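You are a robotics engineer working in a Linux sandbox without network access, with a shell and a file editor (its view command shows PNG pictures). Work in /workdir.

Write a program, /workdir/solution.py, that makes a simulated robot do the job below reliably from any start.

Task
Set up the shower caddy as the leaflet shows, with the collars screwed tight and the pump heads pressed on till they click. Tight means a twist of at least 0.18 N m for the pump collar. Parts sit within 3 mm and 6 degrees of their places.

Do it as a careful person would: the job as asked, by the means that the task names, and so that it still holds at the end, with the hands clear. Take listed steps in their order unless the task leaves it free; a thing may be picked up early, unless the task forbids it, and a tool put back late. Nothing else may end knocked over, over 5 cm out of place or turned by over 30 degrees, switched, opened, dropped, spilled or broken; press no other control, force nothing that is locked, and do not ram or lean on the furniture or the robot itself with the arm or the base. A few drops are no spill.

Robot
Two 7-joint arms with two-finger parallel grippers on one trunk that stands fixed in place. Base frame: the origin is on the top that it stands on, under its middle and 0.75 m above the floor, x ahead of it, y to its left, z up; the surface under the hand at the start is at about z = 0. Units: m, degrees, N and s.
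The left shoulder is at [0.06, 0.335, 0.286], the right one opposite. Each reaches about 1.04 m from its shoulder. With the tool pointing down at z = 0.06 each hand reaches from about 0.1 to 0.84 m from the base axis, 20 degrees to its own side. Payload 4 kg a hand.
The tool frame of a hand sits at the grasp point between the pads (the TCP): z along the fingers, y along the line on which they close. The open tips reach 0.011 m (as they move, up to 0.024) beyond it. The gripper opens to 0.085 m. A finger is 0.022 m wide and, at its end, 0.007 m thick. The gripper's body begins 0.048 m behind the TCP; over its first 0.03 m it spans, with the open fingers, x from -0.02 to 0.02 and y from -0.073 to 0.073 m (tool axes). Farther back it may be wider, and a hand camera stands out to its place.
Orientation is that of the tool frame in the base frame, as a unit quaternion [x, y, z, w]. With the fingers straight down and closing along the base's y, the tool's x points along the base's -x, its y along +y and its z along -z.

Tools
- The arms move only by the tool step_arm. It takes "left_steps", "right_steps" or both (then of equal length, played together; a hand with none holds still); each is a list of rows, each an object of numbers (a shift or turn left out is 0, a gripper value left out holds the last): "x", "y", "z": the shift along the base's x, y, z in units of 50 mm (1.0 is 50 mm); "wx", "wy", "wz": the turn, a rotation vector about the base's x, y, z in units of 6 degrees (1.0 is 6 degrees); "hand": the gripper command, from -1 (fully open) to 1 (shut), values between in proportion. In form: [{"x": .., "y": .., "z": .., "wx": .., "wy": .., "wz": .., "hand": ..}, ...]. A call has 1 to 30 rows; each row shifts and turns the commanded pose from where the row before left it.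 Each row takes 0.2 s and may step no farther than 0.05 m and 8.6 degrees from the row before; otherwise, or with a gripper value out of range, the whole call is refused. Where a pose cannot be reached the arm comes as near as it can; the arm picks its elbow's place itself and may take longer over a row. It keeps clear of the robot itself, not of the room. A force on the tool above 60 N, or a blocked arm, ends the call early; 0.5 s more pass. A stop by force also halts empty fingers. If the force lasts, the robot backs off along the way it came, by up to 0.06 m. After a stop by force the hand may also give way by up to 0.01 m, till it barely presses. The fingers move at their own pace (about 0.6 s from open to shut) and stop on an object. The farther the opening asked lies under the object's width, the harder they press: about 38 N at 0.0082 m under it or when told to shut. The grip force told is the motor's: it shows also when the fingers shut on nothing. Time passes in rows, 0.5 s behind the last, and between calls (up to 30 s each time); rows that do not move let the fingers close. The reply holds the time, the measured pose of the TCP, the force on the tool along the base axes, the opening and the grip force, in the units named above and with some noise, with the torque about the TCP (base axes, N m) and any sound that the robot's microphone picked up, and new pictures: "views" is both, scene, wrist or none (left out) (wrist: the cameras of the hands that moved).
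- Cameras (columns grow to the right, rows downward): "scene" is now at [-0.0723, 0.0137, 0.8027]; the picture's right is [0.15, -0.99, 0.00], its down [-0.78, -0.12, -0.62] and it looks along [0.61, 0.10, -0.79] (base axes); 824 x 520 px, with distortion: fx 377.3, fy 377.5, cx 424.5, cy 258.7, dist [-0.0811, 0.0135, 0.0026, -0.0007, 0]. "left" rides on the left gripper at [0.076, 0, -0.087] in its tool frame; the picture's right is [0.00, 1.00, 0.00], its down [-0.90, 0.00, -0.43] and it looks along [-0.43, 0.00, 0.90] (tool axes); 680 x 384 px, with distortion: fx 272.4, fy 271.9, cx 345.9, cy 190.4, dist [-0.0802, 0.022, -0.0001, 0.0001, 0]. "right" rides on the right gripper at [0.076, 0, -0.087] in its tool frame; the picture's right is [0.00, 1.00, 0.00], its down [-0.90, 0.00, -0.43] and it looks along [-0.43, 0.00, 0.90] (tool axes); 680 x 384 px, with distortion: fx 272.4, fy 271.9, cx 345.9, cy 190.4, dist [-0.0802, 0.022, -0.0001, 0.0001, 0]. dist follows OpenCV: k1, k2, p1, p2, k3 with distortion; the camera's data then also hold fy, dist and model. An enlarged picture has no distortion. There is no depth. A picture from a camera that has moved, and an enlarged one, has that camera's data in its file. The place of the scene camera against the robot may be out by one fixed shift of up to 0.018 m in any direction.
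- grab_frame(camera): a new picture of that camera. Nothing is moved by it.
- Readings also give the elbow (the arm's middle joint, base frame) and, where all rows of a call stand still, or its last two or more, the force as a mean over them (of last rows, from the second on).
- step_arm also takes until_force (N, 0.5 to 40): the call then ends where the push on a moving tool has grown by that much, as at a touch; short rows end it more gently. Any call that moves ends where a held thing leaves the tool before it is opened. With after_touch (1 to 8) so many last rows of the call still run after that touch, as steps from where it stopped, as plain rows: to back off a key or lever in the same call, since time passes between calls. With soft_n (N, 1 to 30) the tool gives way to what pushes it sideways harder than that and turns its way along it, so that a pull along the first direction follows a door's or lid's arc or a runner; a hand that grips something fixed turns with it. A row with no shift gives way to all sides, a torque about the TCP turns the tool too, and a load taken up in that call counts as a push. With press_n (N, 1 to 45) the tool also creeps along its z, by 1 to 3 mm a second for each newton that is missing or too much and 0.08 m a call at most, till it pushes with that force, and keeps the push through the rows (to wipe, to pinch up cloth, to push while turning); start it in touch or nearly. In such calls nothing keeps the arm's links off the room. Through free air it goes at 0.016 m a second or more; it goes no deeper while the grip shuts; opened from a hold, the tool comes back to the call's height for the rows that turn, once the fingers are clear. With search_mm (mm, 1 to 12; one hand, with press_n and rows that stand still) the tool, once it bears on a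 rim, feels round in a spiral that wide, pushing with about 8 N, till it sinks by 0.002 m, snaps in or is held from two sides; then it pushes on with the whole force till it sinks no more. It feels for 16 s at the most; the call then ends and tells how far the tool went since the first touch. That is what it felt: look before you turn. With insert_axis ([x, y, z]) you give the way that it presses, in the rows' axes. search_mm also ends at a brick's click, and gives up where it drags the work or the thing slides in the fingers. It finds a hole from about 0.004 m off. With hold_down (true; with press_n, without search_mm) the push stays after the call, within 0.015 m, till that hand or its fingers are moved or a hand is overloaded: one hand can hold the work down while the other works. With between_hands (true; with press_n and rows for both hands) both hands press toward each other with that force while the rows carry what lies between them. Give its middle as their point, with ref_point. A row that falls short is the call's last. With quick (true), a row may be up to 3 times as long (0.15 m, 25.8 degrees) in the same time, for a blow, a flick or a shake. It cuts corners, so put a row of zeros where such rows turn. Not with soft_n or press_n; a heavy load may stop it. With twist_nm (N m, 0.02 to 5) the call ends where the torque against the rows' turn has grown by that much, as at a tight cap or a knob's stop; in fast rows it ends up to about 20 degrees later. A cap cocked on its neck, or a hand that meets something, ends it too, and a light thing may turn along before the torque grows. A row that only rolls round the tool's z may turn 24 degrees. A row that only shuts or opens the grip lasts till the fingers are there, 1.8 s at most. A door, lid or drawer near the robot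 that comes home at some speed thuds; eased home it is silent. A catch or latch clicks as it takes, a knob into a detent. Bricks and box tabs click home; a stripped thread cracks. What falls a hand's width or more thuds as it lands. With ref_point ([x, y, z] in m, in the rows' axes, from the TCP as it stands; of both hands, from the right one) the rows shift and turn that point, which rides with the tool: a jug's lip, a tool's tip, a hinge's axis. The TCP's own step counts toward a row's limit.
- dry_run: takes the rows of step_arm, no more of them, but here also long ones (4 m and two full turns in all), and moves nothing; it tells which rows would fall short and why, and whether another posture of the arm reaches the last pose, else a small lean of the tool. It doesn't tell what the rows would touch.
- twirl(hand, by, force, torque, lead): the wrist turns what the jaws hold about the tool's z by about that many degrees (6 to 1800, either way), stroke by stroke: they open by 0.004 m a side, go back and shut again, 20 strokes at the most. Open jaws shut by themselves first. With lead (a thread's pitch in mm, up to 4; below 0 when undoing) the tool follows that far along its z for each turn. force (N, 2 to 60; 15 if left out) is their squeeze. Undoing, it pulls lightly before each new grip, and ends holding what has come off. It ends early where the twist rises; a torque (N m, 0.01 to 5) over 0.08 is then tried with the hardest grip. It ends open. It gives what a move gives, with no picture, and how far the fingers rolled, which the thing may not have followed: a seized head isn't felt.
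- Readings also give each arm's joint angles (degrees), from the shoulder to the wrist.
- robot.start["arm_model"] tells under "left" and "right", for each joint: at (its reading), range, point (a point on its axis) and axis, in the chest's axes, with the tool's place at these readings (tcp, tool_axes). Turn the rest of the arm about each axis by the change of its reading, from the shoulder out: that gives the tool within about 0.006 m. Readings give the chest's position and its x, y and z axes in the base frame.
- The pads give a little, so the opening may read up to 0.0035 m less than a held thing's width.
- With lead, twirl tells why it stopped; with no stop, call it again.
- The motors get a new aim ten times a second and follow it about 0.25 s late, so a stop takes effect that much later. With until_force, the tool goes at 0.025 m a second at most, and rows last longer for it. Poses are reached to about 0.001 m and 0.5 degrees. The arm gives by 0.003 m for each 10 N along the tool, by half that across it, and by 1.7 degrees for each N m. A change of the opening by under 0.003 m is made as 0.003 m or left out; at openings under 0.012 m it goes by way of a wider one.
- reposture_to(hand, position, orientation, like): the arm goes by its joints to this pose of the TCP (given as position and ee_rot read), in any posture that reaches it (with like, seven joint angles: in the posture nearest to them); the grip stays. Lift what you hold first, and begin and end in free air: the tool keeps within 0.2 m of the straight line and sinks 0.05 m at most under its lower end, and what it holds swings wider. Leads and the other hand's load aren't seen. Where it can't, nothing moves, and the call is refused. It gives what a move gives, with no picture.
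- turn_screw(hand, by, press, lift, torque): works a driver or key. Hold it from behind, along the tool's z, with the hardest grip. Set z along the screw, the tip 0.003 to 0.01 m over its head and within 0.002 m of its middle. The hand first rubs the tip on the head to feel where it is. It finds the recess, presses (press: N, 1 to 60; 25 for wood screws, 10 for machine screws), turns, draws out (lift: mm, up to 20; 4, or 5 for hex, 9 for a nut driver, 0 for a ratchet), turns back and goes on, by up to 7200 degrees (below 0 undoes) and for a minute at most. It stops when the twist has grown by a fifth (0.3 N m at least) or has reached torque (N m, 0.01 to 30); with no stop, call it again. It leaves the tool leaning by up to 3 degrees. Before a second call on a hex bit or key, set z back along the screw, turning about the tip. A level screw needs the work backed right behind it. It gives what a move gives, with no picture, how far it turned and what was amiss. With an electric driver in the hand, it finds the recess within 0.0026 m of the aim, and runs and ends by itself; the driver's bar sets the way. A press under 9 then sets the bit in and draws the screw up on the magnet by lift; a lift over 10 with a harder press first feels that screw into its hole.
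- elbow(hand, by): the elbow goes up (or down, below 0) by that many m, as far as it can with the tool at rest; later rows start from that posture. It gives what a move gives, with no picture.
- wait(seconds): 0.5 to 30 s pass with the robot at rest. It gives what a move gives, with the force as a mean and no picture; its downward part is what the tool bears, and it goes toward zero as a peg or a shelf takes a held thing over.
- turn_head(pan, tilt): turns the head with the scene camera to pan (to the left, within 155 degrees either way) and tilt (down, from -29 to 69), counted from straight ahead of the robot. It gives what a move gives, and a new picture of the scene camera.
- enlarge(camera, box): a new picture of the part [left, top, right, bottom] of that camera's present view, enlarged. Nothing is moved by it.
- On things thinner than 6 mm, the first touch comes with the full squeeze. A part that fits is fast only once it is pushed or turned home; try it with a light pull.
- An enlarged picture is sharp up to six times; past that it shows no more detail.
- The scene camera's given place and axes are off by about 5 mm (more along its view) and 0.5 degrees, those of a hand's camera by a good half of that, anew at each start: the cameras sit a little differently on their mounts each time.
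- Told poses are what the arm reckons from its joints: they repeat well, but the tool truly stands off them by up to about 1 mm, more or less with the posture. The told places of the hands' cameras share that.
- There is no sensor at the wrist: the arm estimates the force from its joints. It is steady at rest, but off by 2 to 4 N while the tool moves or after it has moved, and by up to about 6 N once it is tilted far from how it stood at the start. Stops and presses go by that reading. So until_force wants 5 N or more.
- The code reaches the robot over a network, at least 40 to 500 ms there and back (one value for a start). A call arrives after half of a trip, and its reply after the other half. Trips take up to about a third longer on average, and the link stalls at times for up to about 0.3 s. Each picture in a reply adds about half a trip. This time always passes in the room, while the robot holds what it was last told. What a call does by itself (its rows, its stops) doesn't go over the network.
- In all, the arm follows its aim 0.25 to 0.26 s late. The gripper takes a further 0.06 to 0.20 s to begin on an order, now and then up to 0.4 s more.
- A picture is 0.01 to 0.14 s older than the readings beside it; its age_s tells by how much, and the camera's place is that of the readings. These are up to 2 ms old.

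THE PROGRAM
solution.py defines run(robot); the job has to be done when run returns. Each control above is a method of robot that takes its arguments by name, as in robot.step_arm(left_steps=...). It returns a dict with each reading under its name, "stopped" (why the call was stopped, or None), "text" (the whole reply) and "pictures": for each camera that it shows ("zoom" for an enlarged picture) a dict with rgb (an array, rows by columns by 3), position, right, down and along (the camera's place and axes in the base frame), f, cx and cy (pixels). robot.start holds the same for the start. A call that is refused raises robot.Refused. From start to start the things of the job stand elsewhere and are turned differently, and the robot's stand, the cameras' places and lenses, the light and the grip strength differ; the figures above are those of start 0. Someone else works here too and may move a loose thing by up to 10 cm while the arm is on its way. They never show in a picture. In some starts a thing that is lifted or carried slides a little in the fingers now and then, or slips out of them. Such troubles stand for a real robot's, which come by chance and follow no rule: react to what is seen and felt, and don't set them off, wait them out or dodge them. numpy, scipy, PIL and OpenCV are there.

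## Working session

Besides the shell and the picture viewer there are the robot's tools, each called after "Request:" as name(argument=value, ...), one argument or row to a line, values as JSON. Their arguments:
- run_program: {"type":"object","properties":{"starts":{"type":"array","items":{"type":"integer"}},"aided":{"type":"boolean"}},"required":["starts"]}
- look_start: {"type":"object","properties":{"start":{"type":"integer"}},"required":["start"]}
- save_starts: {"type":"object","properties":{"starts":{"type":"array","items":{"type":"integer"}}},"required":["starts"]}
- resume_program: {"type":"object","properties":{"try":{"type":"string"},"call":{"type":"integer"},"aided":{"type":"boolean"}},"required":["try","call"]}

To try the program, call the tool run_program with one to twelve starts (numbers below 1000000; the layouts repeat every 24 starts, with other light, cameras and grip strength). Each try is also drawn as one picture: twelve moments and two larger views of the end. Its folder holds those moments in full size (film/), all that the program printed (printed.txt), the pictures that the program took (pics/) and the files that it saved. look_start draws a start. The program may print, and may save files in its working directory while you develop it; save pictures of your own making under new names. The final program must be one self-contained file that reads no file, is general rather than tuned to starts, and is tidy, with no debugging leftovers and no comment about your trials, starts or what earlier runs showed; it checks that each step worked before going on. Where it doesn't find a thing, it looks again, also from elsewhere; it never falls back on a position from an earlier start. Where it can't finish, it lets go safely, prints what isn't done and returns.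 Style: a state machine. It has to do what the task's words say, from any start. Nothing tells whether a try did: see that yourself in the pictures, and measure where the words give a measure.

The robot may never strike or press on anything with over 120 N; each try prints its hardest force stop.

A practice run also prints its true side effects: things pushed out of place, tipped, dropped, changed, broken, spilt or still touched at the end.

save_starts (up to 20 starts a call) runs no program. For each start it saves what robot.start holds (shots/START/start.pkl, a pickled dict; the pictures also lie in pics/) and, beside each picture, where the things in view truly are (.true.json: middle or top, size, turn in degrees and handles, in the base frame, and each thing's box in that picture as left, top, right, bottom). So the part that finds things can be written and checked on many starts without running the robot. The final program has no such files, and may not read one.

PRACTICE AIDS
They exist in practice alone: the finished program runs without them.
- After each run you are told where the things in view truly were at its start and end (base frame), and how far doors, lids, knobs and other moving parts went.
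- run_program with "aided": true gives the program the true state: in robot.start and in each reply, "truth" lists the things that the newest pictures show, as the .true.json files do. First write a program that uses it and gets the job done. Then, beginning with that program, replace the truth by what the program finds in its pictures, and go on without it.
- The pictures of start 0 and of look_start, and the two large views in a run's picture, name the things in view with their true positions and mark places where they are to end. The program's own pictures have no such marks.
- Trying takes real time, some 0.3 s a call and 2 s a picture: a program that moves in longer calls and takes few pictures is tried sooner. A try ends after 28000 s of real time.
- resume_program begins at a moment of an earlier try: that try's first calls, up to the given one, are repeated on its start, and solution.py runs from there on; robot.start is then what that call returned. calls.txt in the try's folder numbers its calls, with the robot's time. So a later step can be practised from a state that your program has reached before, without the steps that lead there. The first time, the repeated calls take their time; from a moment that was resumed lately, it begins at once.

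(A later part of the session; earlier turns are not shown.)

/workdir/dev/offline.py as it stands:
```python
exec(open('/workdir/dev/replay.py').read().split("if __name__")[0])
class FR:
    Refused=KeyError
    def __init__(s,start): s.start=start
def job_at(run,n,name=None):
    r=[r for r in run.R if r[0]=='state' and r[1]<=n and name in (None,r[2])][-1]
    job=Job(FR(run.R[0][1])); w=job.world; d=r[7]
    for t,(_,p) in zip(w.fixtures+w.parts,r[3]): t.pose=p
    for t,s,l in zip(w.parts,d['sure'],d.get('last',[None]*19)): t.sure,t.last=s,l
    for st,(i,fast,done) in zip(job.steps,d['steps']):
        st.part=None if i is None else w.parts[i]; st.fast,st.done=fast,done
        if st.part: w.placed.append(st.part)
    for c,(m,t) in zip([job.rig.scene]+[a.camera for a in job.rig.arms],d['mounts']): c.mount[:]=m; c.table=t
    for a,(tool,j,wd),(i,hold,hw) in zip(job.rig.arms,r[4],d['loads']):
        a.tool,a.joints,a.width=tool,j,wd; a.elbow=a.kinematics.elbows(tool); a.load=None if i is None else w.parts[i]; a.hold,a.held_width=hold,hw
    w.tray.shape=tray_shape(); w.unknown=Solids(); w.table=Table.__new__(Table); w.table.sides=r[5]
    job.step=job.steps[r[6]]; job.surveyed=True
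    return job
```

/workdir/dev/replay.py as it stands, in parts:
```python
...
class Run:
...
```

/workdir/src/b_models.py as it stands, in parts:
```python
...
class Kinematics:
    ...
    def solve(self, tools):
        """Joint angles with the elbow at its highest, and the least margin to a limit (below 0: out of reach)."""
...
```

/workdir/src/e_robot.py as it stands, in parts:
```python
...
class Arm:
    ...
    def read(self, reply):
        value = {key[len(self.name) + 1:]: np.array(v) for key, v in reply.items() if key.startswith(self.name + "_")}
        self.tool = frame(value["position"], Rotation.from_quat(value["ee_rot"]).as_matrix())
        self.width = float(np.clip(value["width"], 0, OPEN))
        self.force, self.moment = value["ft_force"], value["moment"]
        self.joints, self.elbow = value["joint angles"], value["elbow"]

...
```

View /workdir/scratch/o.png

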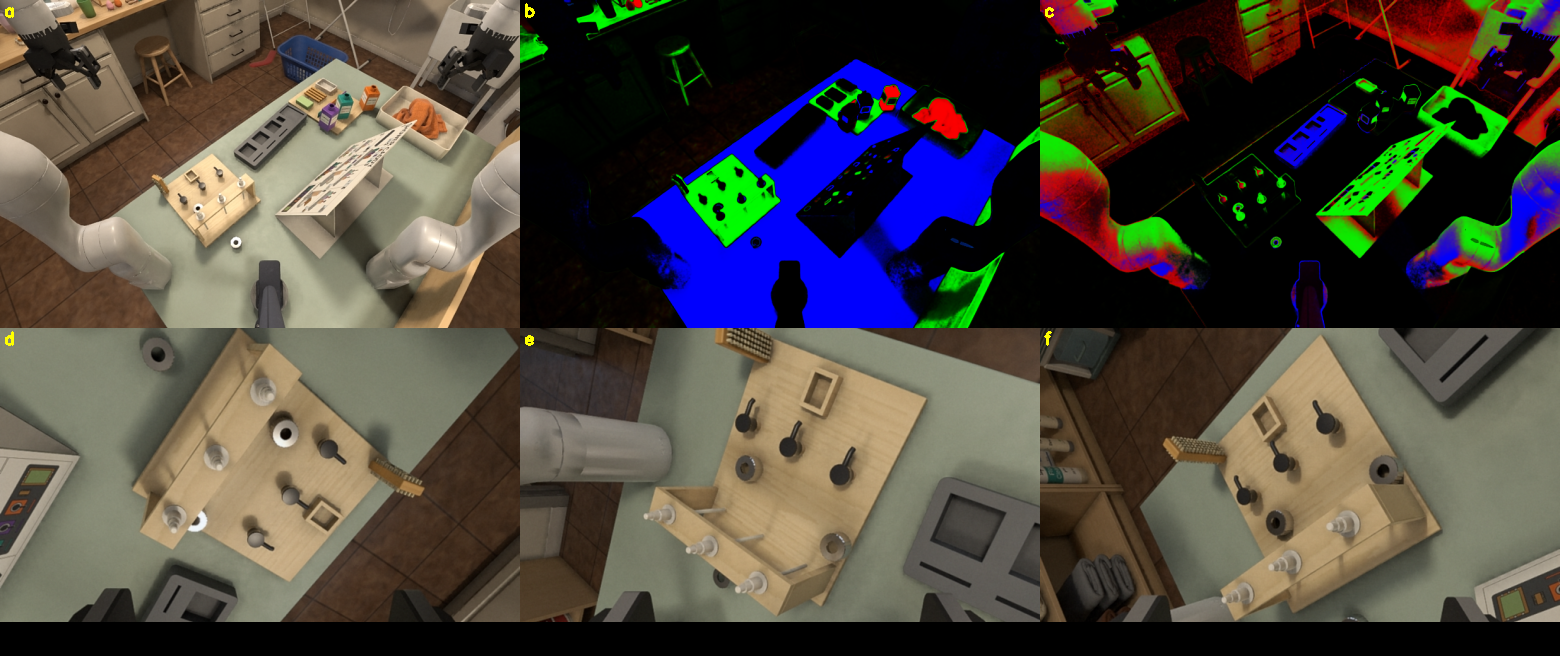

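```bash
cd /workdir; export OMP_NUM_THREADS=1 OPENBLAS_NUM_THREADS=1; grep -E "elbow (left|right)" runs/0{18,19,20,21,23}_*/log.txt | sed -E "s/runs.//; s/.log.txt//; s/ +/ /g; s/\{'by': (0\.[0-9]{2})[0-9]*\}/\1/" | awk '$5>0.05' | cut -c1-110; grep -cE "elbow (left|right)" runs/023_*/log.txt | tr '\n' ' '; grep -hE "leant|blocked" runs/0{18,19,20,21,23}_*/log.txt | cut -c1-160 | head; cat > scratch/p10.py <<'EOF'
exec(open('/workdir/dev/offline.py').read())
run=Run('023_start47')
for r in run.R:
    if r[0]=='state' and 109<=r[1]<=135 and r[2] in('approach','recover','grasp'): print(r[1],r[2],r[4][1][0][:3,3].round(2),r[4][1][0][:3,2].round(2),r[4][1][1].round())
job=job_at(run,110,'approach'); k=job.rig.arms[1].kinematics; print(k.ranges)
r=[r for r in run.R if r[0]=='state' and r[1]==112][0]; print(k.solve(r[4][1][0]))
EOF
python3 scratch/p10.py; sed -n 110,113p runs/023_start47/calls.txt
```

```text
018_start19:[235 818s] elbow left 0.11 F [-0.5, 0.9, 1.1] w 0.0504
018_start2:[104 216s] elbow right 0.07 F [-0.3, 0.4, 0.3] w 0.014
018_start2:[165 351s] elbow right 0.07 right hand out of reach, approached as far as the arm can: row 1 F [-1.
018_start2:[204 606s] elbow right 0.06 right hand out of reach, approached as far as the arm can: row 1 F [-0.
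018_start2:[227 650s] elbow right 0.12 right hand out of reach, approached as far as the arm can: row 1 F [-1.
018_start2:[266 828s] elbow right 0.11 F [-1.1, -0.6, -0.5] w 0.04
018_start2:[273 844s] elbow right 0.08 right hand out of reach, approached as far as the arm can: row 1 F [-1.
018_start8:[82 191s] elbow left 0.17 F [-0.7, 0.7, -1.4] w 0.0411
019_start10:[130 274s] elbow right 0.08 F [1.1, 1.8, 2.3] w 0.066
019_start11:[205 444s] elbow right 0.09 F [-0.6, 0.7, 2.8] w 0.0616
019_start11:[395 768s] elbow left 0.14 left hand out of reach, approached as far as the arm can: row 1 F [0.1,
019_start11:[416 824s] elbow right 0.07 right hand out of reach, approached as far as the arm can: row 1 F [1.
019_start14:[398 993s] elbow left 0.07 F [0.1, -2.5, -3.4] w 0.0312
019_start14:[575 1381s] elbow right 0.06 right hand out of reach, approached as far as the arm can: row 1 F [-
019_start16:[107 214s] elbow right 0.06 right hand out of reach, approached as far as the arm can: row 1 F [-3
019_start16:[355 670s] elbow right 0.06 F [-2.0, 1.2, -0.3] w 0.0439
019_start16:[397 748s] elbow right 0.07 F [-0.8, 0.1, -0.5] w 0.0475
019_start20:[239 537s] elbow right 0.10 F [-0.4, 0.8, -0.4] w 0.0499
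019_start3:[164 341s] elbow right 0.07 F [-2.6, -1.8, -1.7] w 0.0504
020_start0:[161 346s] elbow right 0.19 right hand out of reach, approached as far as the arm can: row 1 F [-2.
020_start0:[404 1011s] elbow right 0.06 right hand out of reach, approached as far as the arm can: row 1 F [0.
020_start0:[494 1184s] elbow left 0.08 F [0.3, 0.7, 2.1] w 0.0315
020_start0:[895 2022s] elbow right 0.06 F [2.0, -0.6, -1.4] w 0.0851
020_start0:[1259 2805s] elbow right 0.10 right hand out of reach, approached as far as the arm can: row 1|stop
020_start0:[1322 2950s] elbow right 0.08 stops so far: 4, the hardest at 69 N F [-2.5, 1.4, 2.4] w 0.0738
020_start1:[703 1699s] elbow left 0.19 left hand out of reach, approached as far as the arm can: row 1 F [4.7,
020_start12:[96 252s] elbow right 0.15 right hand out of reach, approached as far as the arm can: row 1|hardes
020_start12:[97 287s] elbow right 0.15 right hand out of reach, approached as far as the arm can: row 1|hardes
020_start12:[98 323s] elbow right 0.15 right hand out of reach, approached as far as the arm can: row 1|hardes
020_start12:[99 331s] elbow right 0.15 right hand out of reach, approached as far as the arm can: row 1|hardes
020_start12:[463 1015s] elbow right 0.06 hardest press of base, trunk or arm so far: 71 N|stops so far: 1 F [-
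020_start17:[440 838s] elbow right 0.07 right hand out of reach, approached as far as the arm can: row 1 F [-0
020_start3:[298 778s] elbow left 0.18 F [-2.8, -0.7, 3.2] w 0.0455
020_start7:[33 72s] elbow right 0.11 right hand out of reach, approached as far as the arm can: row 1 F [-0.3,
020_start7:[183 372s] elbow left 0.06 F [-5.5, 2.9, 2.4] w 0.0279
020_start7:[362 989s] elbow left 0.06 F [1.5, -1.3, -1.7] w 0.0237
020_start7:[385 1031s] elbow left 0.08 F [-0.8, -1.2, 1.0] w 0.0237
020_start7:[407 1076s] elbow left 0.10 F [-0.2, -1.2, -0.8] w 0.04
020_start7:[437 1152s] elbow left 0.11 F [-2.0, -0.7, 0.7] w 0.04
020_start7:[450 1190s] elbow left 0.15 left hand out of reach, approached as far as the arm can: row 1 F [0.0,
020_start7:[461 1212s] elbow left 0.06 left hand out of reach, approached as far as the arm can: row 1 F [-0.9
020_start7:[468 1224s] elbow left 0.09 F [-0.5, -2.8, 1.3] w 0.0064
020_start7:[473 1233s] elbow left 0.07 left hand out of reach, approached as far as the arm can: row 1 F [0.5,
020_start7:[599 1491s] elbow left 0.09 left hand out of reach, approached as far as the arm can: row 1 F [-1.1
020_start7:[623 1542s] elbow left 0.06 left hand out of reach, approached as far as the arm can: row 1 F [-2.0
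020_start7:[768 1859s] elbow right 0.06 F [-1.2, -0.9, -1.9] w 0.0484
020_start7:[935 2213s] elbow left 0.08 F [-1.7, -0.9, 0.8] w 0.0848
021_start14:[659 1813s] elbow right 0.06 F [0.6, -0.1, -0.4] w 0.0656
021_start16:[323 864s] elbow right 0.07 F [-1.8, 1.1, 0.3] w 0.0851
023_start24:[268 822s] elbow left 0.10 F [-1.2, 0.3, 1.0] w 0.0504
023_start24:[401 1093s] elbow left 0.06 F [1.0, -0.8, 1.0] w 0.0852
023_start24:[427 1146s] elbow right 0.09 F [1.2, 1.9, -1.8] w 0.0744
023_start28:[331 746s] elbow right 0.13 right hand out of reach, approached as far as the arm can: row 1 F [-0
023_start47:[113 253s] elbow right 0.22 the right upper arm leant on something, up to 10 N|hardest press of ba
023_start47:[180 372s] elbow right 0.10 right hand out of reach, approached as far as the arm can: row 1|harde
runs/023_start24/log.txt:9 runs/023_start25/log.txt:6 runs/023_start28/log.txt:23 runs/023_start29/log.txt:3 runs/023_start38/log.txt:5 runs/023_start45/log.txt:4 runs/023_start47/log.txt:11 [196 413s]     step_arm right {} stops so far: 1|stopped in row 5 (right hand): the arm was blocked; the commanded pose is now the measured one F [-1.9, 0.8, 4.
[196 413s] SETBACK tube in align : the right arm was stopped: stopped in row 5 (right hand): the arm was blocked; the commanded pose is now the measured one
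[292 516s]     step_arm right {} stops so far: 13, the hardest at 65 N|stopped in row 5 (right hand): the arm was blocked; the commanded pose is now the measure
[292 516s] SETBACK tube in align : the right arm was stopped: stopped in row 5 (right hand): the arm was blocked; the commanded pose is now the measured one
[89 206s]     step_arm right {'until_force': 6} the right forearm leant on something, up to 48 N|hardest press of base, trunk or arm so far: 47 N|stopped in row
[90 208s]     step_arm right {'press_n': 10, 'insert_axis': [0, 0, -1], 'search_mm': 4} the right forearm leant on something, up to 71 N|hardest press of base, 
[91 211s]     step_arm right {'press_n': 2, 'insert_axis': [0, 0, -1]} the right forearm leant on something, up to 48 N|hardest press of base, trunk or arm so f
[92 213s]     step_arm right {} the right forearm leant on something, up to 48 N|hardest press of base, trunk or arm so far: 71 N|stops so far: 1 F [-1.3, -3.3,
[93 216s]     step_arm right {} the right forearm leant on something, up to 20 N|hardest press of base, trunk or arm so far: 71 N|stops so far: 1 F [-1.0, -2.2,
[112 249s]     step_arm right {} the right upper arm leant on something, up to 85 N|hardest press of base, trunk or arm so far: 82 N|stops so far: 1|stopped in 
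110 approach [ 0.46 -0.06  0.12] [ 0.58 -0.59 -0.56] [  78.   51.   23.   97.   41.   61. -136.]
112 recover [ 0.31 -0.59  0.09] [ 0.62  0.66 -0.42] [ 55. -90. 104. 103.  25.  64.  71.]
118 approach [ 0.4  -0.46  0.41] [-0. -0. -1.] [-20.   7.   2.  80.   0.  93.  21.]
119 recover [ 0.29 -0.59  0.08] [ 0.59  0.43 -0.69] [-66.  46.  24. 118. -59.  71.  -6.]
123 approach [ 0.4  -0.46  0.41] [-0.01  0.   -1.  ] [-20.   7.   1.  80.   0.  93.  21.]
124 recover [ 0.3  -0.59  0.08] [ 0.62  0.66 -0.42] [-103.   63.  -28.  101.  -26.   66.  123.]
129 approach [ 0.4  -0.46  0.41] [ 0.  0. -1.] [-13.   7.  10.  80.  -1.  93.  22.]
132 grasp [ 0.3  -0.6   0.07] [ 0.44  0.65 -0.62] [-91.  56. -20.  99. -23.  65. 119.]
135 recover [ 0.3  -0.6   0.07] [ 0.41  0.67 -0.62] [-90.  56. -20.  98. -22.  67. 118.]
[[-175. -126. -175.    2. -175. -117. -175.]
 [ 175.  126.  175.  145.  175.  117.  175.]]
(array([-83.542,  56.858,   0.   , 102.682, -44.912,  79.2  , 140.984]), np.float64(27.01641752105877))
110 238.4 s enlarge
111 247.3 s step_arm
112 249.4 s step_arm
113 252.8 s elbow
```

```bash
cd /workdir && wc -l src/*.py && cat src/g_world.py
```

```text
   280 src/a_geometry.py
   289 src/b_models.py
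   284 src/c_vision.py
   377 src/d_search.py
   184 src/e_robot.py
   501 src/f_planning.py
   306 src/g_world.py
   539 src/h_job.py
  2760 total


# -------------------------------------------------- what is known of the table

CEILING = Solids(frame((0.5, 0, 0.135)), (0.9, 0.9, 0.135), [False])  # over all things, till the tall ones are known
MEMORY = 22  # how many pictures a search keeps


def levelled(pose, height):
    return frame(np.r_[pose[:2, 3], height], turn(Z, heading(pose[:3, 0])))


class World:
    """The things on the table, and the ways and looks that keep them known."""

    def __init__(self, rig, parts):
        self.rig, self.parts = rig, parts
        self.caddy = Thing("caddy", caddy_shape(), UPRIGHT)
        self.rack = Thing("rack", rack_shape(), UPRIGHT)
        self.tray = Thing("tray", tray_shape(stocked=True), UPRIGHT)
        self.leaflet = Thing("leaflet", leaflet_shape(), np.array([np.eye(3), turn(Y, -99.5)]))
        self.tub = Thing("tub", tub_shape(), UPRIGHT)
        self.fixtures = [self.caddy, self.rack, self.tray, self.leaflet, self.tub]
        self.placed = []  # the parts that ride with the caddy
        self.views = []  # pictures taken since anything was last moved
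        self.unknown, self.table = CEILING, None
        self.first_view = None  # the scene before anything was touched

    def others(self, *things):
        return [thing for thing in self.fixtures + self.parts if thing.pose is not None and thing not in things]

    def obstacles(self, *without):
        return solids_of(self.others(*without)) + self.unknown + self.rig.body

    def space(self, arm, *without):
        """The room that an arm has once the other is parked."""
        other = self.rig.other(arm)
        return Space(arm, self.obstacles(*without) + other.solids_at(other.home))

    def move_caddy(self, pose):
        for part in self.placed:
            part.pose = pose @ inverse(self.caddy.pose) @ part.pose
        self.caddy.pose = pose

    def park(self, arm):
        if arm.parked:
            return
        if not self.travel(arm, arm.home, tries=200):
            if arm.load or arm.feel(raised(arm.tool, max(0.38 - arm.tool[2, 3], MM)), Z):
                raise Setback(f"the {arm.name} arm has no clear way back")
            arm.reposture(arm.home)
        elif np.abs(arm.joints - arm.kinematics.solve(arm.home)[0]).max() > 25:
            with contextlib.suppress(arm.robot.Refused):
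                arm.reposture(arm.home)

    def park_both(self):
        for arm in sorted(self.rig.arms, key=lambda arm: (bool(arm.load), arm.tool[2, 3])):
            self.park(arm)

    def travel(self, arm, goal, opening=None, tries=40):
        """Go to a pose round all known things; the other arm parks if it is idle. False if there is no way."""
        other = self.rig.other(arm)
        if goal is not arm.home and not other.load:
            self.park(other)
        arm.raise_elbow()
        load = apply(arm.hold, arm.load.shape.cloud) if arm.load else np.zeros((0, 3))
        space = Space(arm, self.obstacles(arm.load) + other.solids)
        route = plan_route(space, arm.tool, arm.joints, goal, opening or arm.opening, load, tries)
        if route:
            arm.follow(route.poses, opening)
        return bool(route)

    def look(self, middle, radius, distance, slants, arms=None, probes=None, variety=0.0, ignore=()):
        """Add a picture of a place from a new side."""
        probes = dome(middle, 0.4 * radius) if probes is None else probes
        taken = [view.pose for view in self.views if norm(view.eye - middle) < 1.3 * distance
                 and view.contains(view.project(probes)[0]).mean() > 0.7]
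        arms = arms or [arm for arm in self.rig.arms if arm.load] or self.rig.arms
        busy = sum((arm.solids for arm in self.rig.arms if arm.load and arm not in arms), Solids())
        hiders = solids_of(self.others(*ignore)) + self.rig.body + busy
        options = (viewpoints(arm, self.space(arm, arm.load) + busy.grown(0.02), hiders, middle, probes, distance, slants,
                              taken, variety) for arm in arms)
        for _, arm, tool in itertools.islice(heapq.merge(*options, key=lambda option: option[0]), 8):
            if self.travel(arm, tool, None if arm.load else OPEN, tries=10):
                self.views.append(self.rig.shoot(arm, dome(middle, radius)))
                return

    def place_fixture(self, thing, views, count):
        finding = find(thing, views, self.others(thing), self.table, count)
        if finding is None:
            raise Setback(f"the {thing.name} is not to be seen")
        thing.pose = finding.pose

    def calibrate(self, views, hiders=Solids(), **options):
        flat = self.fixtures[:3]
        for thing, pose in zip(flat, calibrate([(t.shape, t.pose) for t in flat], views, hiders, **options)):
            thing.pose = pose

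    def survey_fixtures(self):
        """Find the caddy, the boards and what else stands about, and correct the cameras' mounts by them."""
        rig, flat = self.rig, self.fixtures[:3]
        for thing in self.fixtures:
            thing.pose = None
        self.views, overview = [], rig.overview()
        rig.scene.balance([overview])
        self.table = Table(overview)
        for thing in flat:
            self.place_fixture(thing, [overview], 5)
        rough = [thing.middle * (1, 1, 0) + 0.03 * Z for thing in flat]
        first_guess, glances = self.caddy.pose, [rig.glance(dome(place, 0.19)) for place in rough]
        for arm, board in zip(rig.arms, sorted(rough[1:], key=lambda place: -place[1])):
            for place, slants in ((rough[0], (3, 12, 22)), (board, (3, 12, 22)), (board, (25, 33)), (board, (25, 33))):
                self.look(place, 0.17, 0.48, slants, [arm], ignore=flat)
            arm.camera.balance([view for view in self.views if view.camera is arm.camera])
        for thing in flat:
            thing.pose = None
        for thing in flat:
            self.place_fixture(thing, self.views, 4)
        self.calibrate(self.views)
        rig.scene.mount[:3, 3] += overview.told[:3, :3].T @ (self.caddy.pose - first_guess)[:3, 3]
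        self.calibrate(self.views + [overview], reaches=(16, 12, 8, 5, 3))
        self.views += glances
        self.calibrate(self.views)
        self.table, self.first_view = Table(overview), overview
        for thing in (self.leaflet, self.tub):
            self.place_fixture(thing, self.views + [overview], 8)
        self.unknown = Solids(frame((0.5, 0, 0.08)), (0.9, 0.9, 0.08), [False])
        for arm in rig.arms[::-1]:
            for _ in range(3):
                self.look(self.caddy.middle, 0.17, 0.32, (10, 22, 33), [arm], variety=3, ignore=flat)
        self.calibrate(self.views)
        self.tray.shape = tray_shape()

    def survey_parts(self):
        """Note where the parts are: those with holders by their holders, the others by their looks."""
        holders = {"tube": [self.rack.pose @ at(0, y, 116) for y in (-75, 0, 75)],
                   "head": [self.rack.pose @ at(125, y, 22) for y in (-75, 0, 75)]}
        slots = [self.tray.pose @ at(0, y, 4, 90) for y in (-75, 0, 75)]
        for part in self.parts:
            if part.name in holders:
                part.pose, part.sure = holders[part.name].pop(), True
            elif part.name.endswith("plate"):
                around = Surroundings(part.shape, self.others())
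                findings = [Search(part, self.views, around, apply(slot, part.shape.middle), 0.005).judge(slot)
                            for slot in slots]
                part.pose, part.sure = max(findings, key=lambda finding: finding.colour).pose, True
        for part in sorted(self.parts, key=lambda part: (part.name == "collar", -part.shape.radius)):
            if part.pose is None:
                self.note(part, find(part, self.views, self.others(), self.table, 6 if part.name == "collar" else 3))
        self.unknown = Solids()
        self.first_view.robot += solids_of(self.parts)  # these hide what lay behind them
        for arm in self.rig.arms:
            for x in (-80, 100):
                self.look(apply(self.caddy.pose, np.array([x, 0, CADDY_TOP]) * MM), 0.11, 0.2, (10, 22, 33), [arm],
                          variety=3, ignore=[self.caddy])
        self.calibrate(self.views, solids_of(self.others(*self.fixtures[:3])), reaches=(3, 2, 1.5, 1.5))

    def review(self):
        """Start afresh with the scene camera's pictures of the caddy and the boards, the arms out of the way."""
        self.park_both()
        self.views = [self.rig.glance(dome(thing.middle, 0.19)) for thing in self.fixtures[:3]]
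        self.track_caddy(self.views)

    def track_caddy(self, views):
        """Follow the caddy's small shifts. It counts as having slid farther only where that fits clearly better."""
        caddy = self.caddy
        near = self.sight(caddy, views, (1.5, 1.5, 0.5, 0.1, 0.1, 0.5))
        far = self.sight(caddy, views, (5, 5, 0.5, 0.1, 0.1, 2), [near.pose @ at(x) for x in (-18, -12, -6, 6, 12, 18)])
        finding = far if far.support > near.support + 0.08 else near
        if finding.support < 0.3 and finding.seen > 0.03:
            self.relocate_caddy()
            raise Setback("the caddy is not where it was")
        self.move_caddy(levelled(finding.pose, 0))

    def relocate_caddy(self):
        """Find the caddy anew, with all that it holds."""
        self.views, riders = [], [self.caddy, *self.placed]
        self.unknown = Solids(frame(self.caddy.middle), (0.27, 0.27, 0.16), [True])
        try:
            for slants in ((3, 12, 22), (22, 33), (22, 33)):
                self.look(self.caddy.middle, 0.27, 0.45, slants, ignore=riders)
        finally:
            self.unknown = Solids()
        finding = find(self.caddy, self.views, self.others(*riders), self.table, 4)
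        if finding is None or finding.support < 0.2:
            raise Setback("the caddy is not to be seen")
        self.move_caddy(levelled(finding.pose, 0))

    def note(self, part, finding):
        plausible = finding is not None and finding.plausible
        part.pose = finding.pose if plausible else None
        part.sure = plausible and finding.support > SURE

    def examine(self, part):
        """Look at a supposed part closely from two sides, and from a third if need be, and find its pose anew."""
        middle, radius, poses = part.middle, part.shape.radius, [part.pose]
        self.look(middle, 1.3 * radius + 0.015, 0.22 + radius, (3, 12, 22, 33), ignore=[part])
        for slants in ((22, 33, 45), (22, 33, 45, 55)):
            self.look(middle, 1.3 * radius + 0.015, 0.22 + radius, slants, ignore=[part])
            self.views.append(self.rig.glance(dome(middle, 1.3 * radius)))
            search = Search(part, self.views, Surroundings(part.shape, self.others(part)), middle, max(0.25 * radius, 0.008))
            poses += [search.best(poses[-1:]).pose] + [search.best(heed=heed).pose for heed in (1, 0.4, 0.1)]
            finding = max(map(search.polished, poses), key=lambda finding: finding.merit)
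            if not finding.plausible or finding.support > SURE + 0.13:
                break
            poses = [finding.pose]
        self.note(part, finding)

    def unseen(self, hints):
        """Points of the table that no picture shows, with how likely a lost part is to lie at each."""
        grid = np.array(list(itertools.product(spaced(0.05, 1.0, 0.02), spaced(-0.8, 0.8, 0.02), [0.02, 0.045])))
        solids = solids_of(self.others()) + self.rig.body
        grid = grid[(self.table.inset(grid) > 0) & (solids.distances(grid).min(0) > 0.005)]
        worth = np.max([np.exp(-norm((grid - hint)[:, :2]) / 0.12) for hint in hints], 0)
        for view in self.views:
            pixels, depths = view.project(grid)
            shown = view.contains(pixels, 10) & (view.focal[0] / depths > 600)
            shown[shown] = ~(solids + view.robot).hide(view.eye, grid[shown])
            worth[shown] *= 0.1
        return grid, worth

    def explore(self, hints):
        """Look at the likeliest stretch of the table that has not been seen."""
        grid, worth = self.unseen(hints)
        near = norm(grid[:, None] - grid[np.argsort(-worth)[:150]]) < 0.11
        best = near[:, (worth @ near).argmax()]
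        probes = grid[RANDOM.choice(np.flatnonzero(best), 40, p=worth[best] / worth[best].sum())]
        self.look(probes.mean(0), 0.18, 0.38, (3, 15, 28, 42), probes=probes)
        self.views = self.views[-MEMORY:] + [self.rig.glance(dome(probes.mean(0), 0.2))]

    def seek(self, part, seats):
        """Make sure of a missing or doubtful part: where it was, where it may have fallen, then where no one looked."""
        if part.pose is not None:
            self.examine(part)
            if part.sure:
                return True
        part.pose, rejected = None, []
        self.park_both()
        if part.last is None:
            hints, guesses, still = [self.rack.middle, self.tray.middle], [], nowhere
        else:
            hints, guesses = [part.last[:3, 3] * (1, 1, 0)], [part.last, *seats]
            still = unchanged(self.first_view, self.rig.overview(), solids_of(self.others()))
        self.views += [self.rig.glance(dome(hint, 0.2)) for hint in hints]

        def barred(points):
            return still(points) | (norm(points[:, None] - np.reshape(rejected, (-1, 3))) < 0.02).any(1)

        for _ in range(10):
            self.note(part, find(part, self.views, self.others(), self.table, 6, barred, guesses))
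            if part.pose is not None:
                rejected.append(part.middle)
                self.examine(part)
                if part.sure:
                    return True
            part.pose = None
            self.explore(hints)
        return False

    def sight(self, thing, views, doubt, starts=None, axes=None, reaches=(4, 2.5, 1.5, 1.2)):
        """The best fit of a thing to some pictures, starting from where it should be or from each of some poses."""
        shape, around = thing.shape, Surroundings(thing.shape, self.others(thing))
        trials = [(thing.pose, reaches[-2:])] + [(start, reaches) for start in ([thing.pose] if starts is None else starts)]
        poses = [refine(shape, start, views, around.solids, doubt, steps, axes) for start, steps in trials]
        (support, seen), pose = max(((edge_support(shape, pose, views, around.solids), pose) for pose in poses),
                                    key=lambda pair: pair[0])
        finding = Search(thing, views, around, apply(pose, shape.middle), 0.002).judge(pose)
        return replace(finding, support=support, seen=seen)

    def check_way_up(self, part, views):
        """Catch a part that has been taken for its likeness on its head."""
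        if upset_odds(part.shape, part.pose, views, solids_of(self.others(part))) > UPSET:
            part.pose = part.pose @ part.shape.upset
            for arm in self.rig.arms:
                if arm.load:
                    arm.hold = inverse(arm.tool) @ part.pose
            raise Setback("it is the other way up")

    def fit_load(self, arm, views, wobble):
        """How the load sits in the fingers. It counts as having slid only where that fits clearly better."""
        part, axes, play = arm.load, arm.tool[:3, :3], (3, 0.4 + wobble / 10, 3, wobble, 5, wobble)
        firm = self.sight(part, views, np.full(6, 0.3), axes=axes, reaches=(2, 1.5, 1.2))
        slides = np.array([(x, 0, z, 0, tilt, 0) for x, z, tilt in
                           itertools.product((-6, 0, 6), (-6, 0, 5, 10, 16), (-8, 0, 8))])
        slides = slides + RANDOM.normal(size=slides.shape) * (0, 0, 0, wobble, 0, wobble / 2)
        pad = at(z=tip_reach(arm.opening) / MM - 8)
        starts = arm.tool @ nudged(pad, slides * np.repeat([MM, np.radians(1)], 3)) @ inverse(pad) @ arm.hold
        loose = self.sight(part, views, play, [part.pose, *starts], axes)
        loose = self.sight(part, views, play, [loose.pose], axes, (2, 1.5, 1.2))
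        return loose if loose.support > firm.support + 0.06 else firm

    def sight_load(self, arm, views, wobble, wary):
        """Measure the load in the fingers; in any doubt the other hand's camera looks at it too, from two sides."""
        part, other = arm.load, self.rig.other(arm)
        finding, cloud, radius = self.fit_load(arm, views, wobble), apply(part.pose, part.shape.cloud), part.shape.radius
        if wary or finding.support < SURE + 0.05 or norm(apply(finding.pose, part.shape.cloud) - cloud).max() > 3 * MM:
            views = self.views = list(views)
            for _ in range(2):
                self.look(part.middle, 1.2 * radius + 0.02, 0.24 + radius, (45, 60, 72), [other], thinned(cloud, 30),
                          ignore=[part])
            self.park(other)
            finding = self.fit_load(arm, views, wobble)
        part.pose, arm.hold = finding.pose, inverse(arm.tool) @ finding.pose
        if finding.support > SURE:
            self.check_way_up(part, views)
        return finding
```

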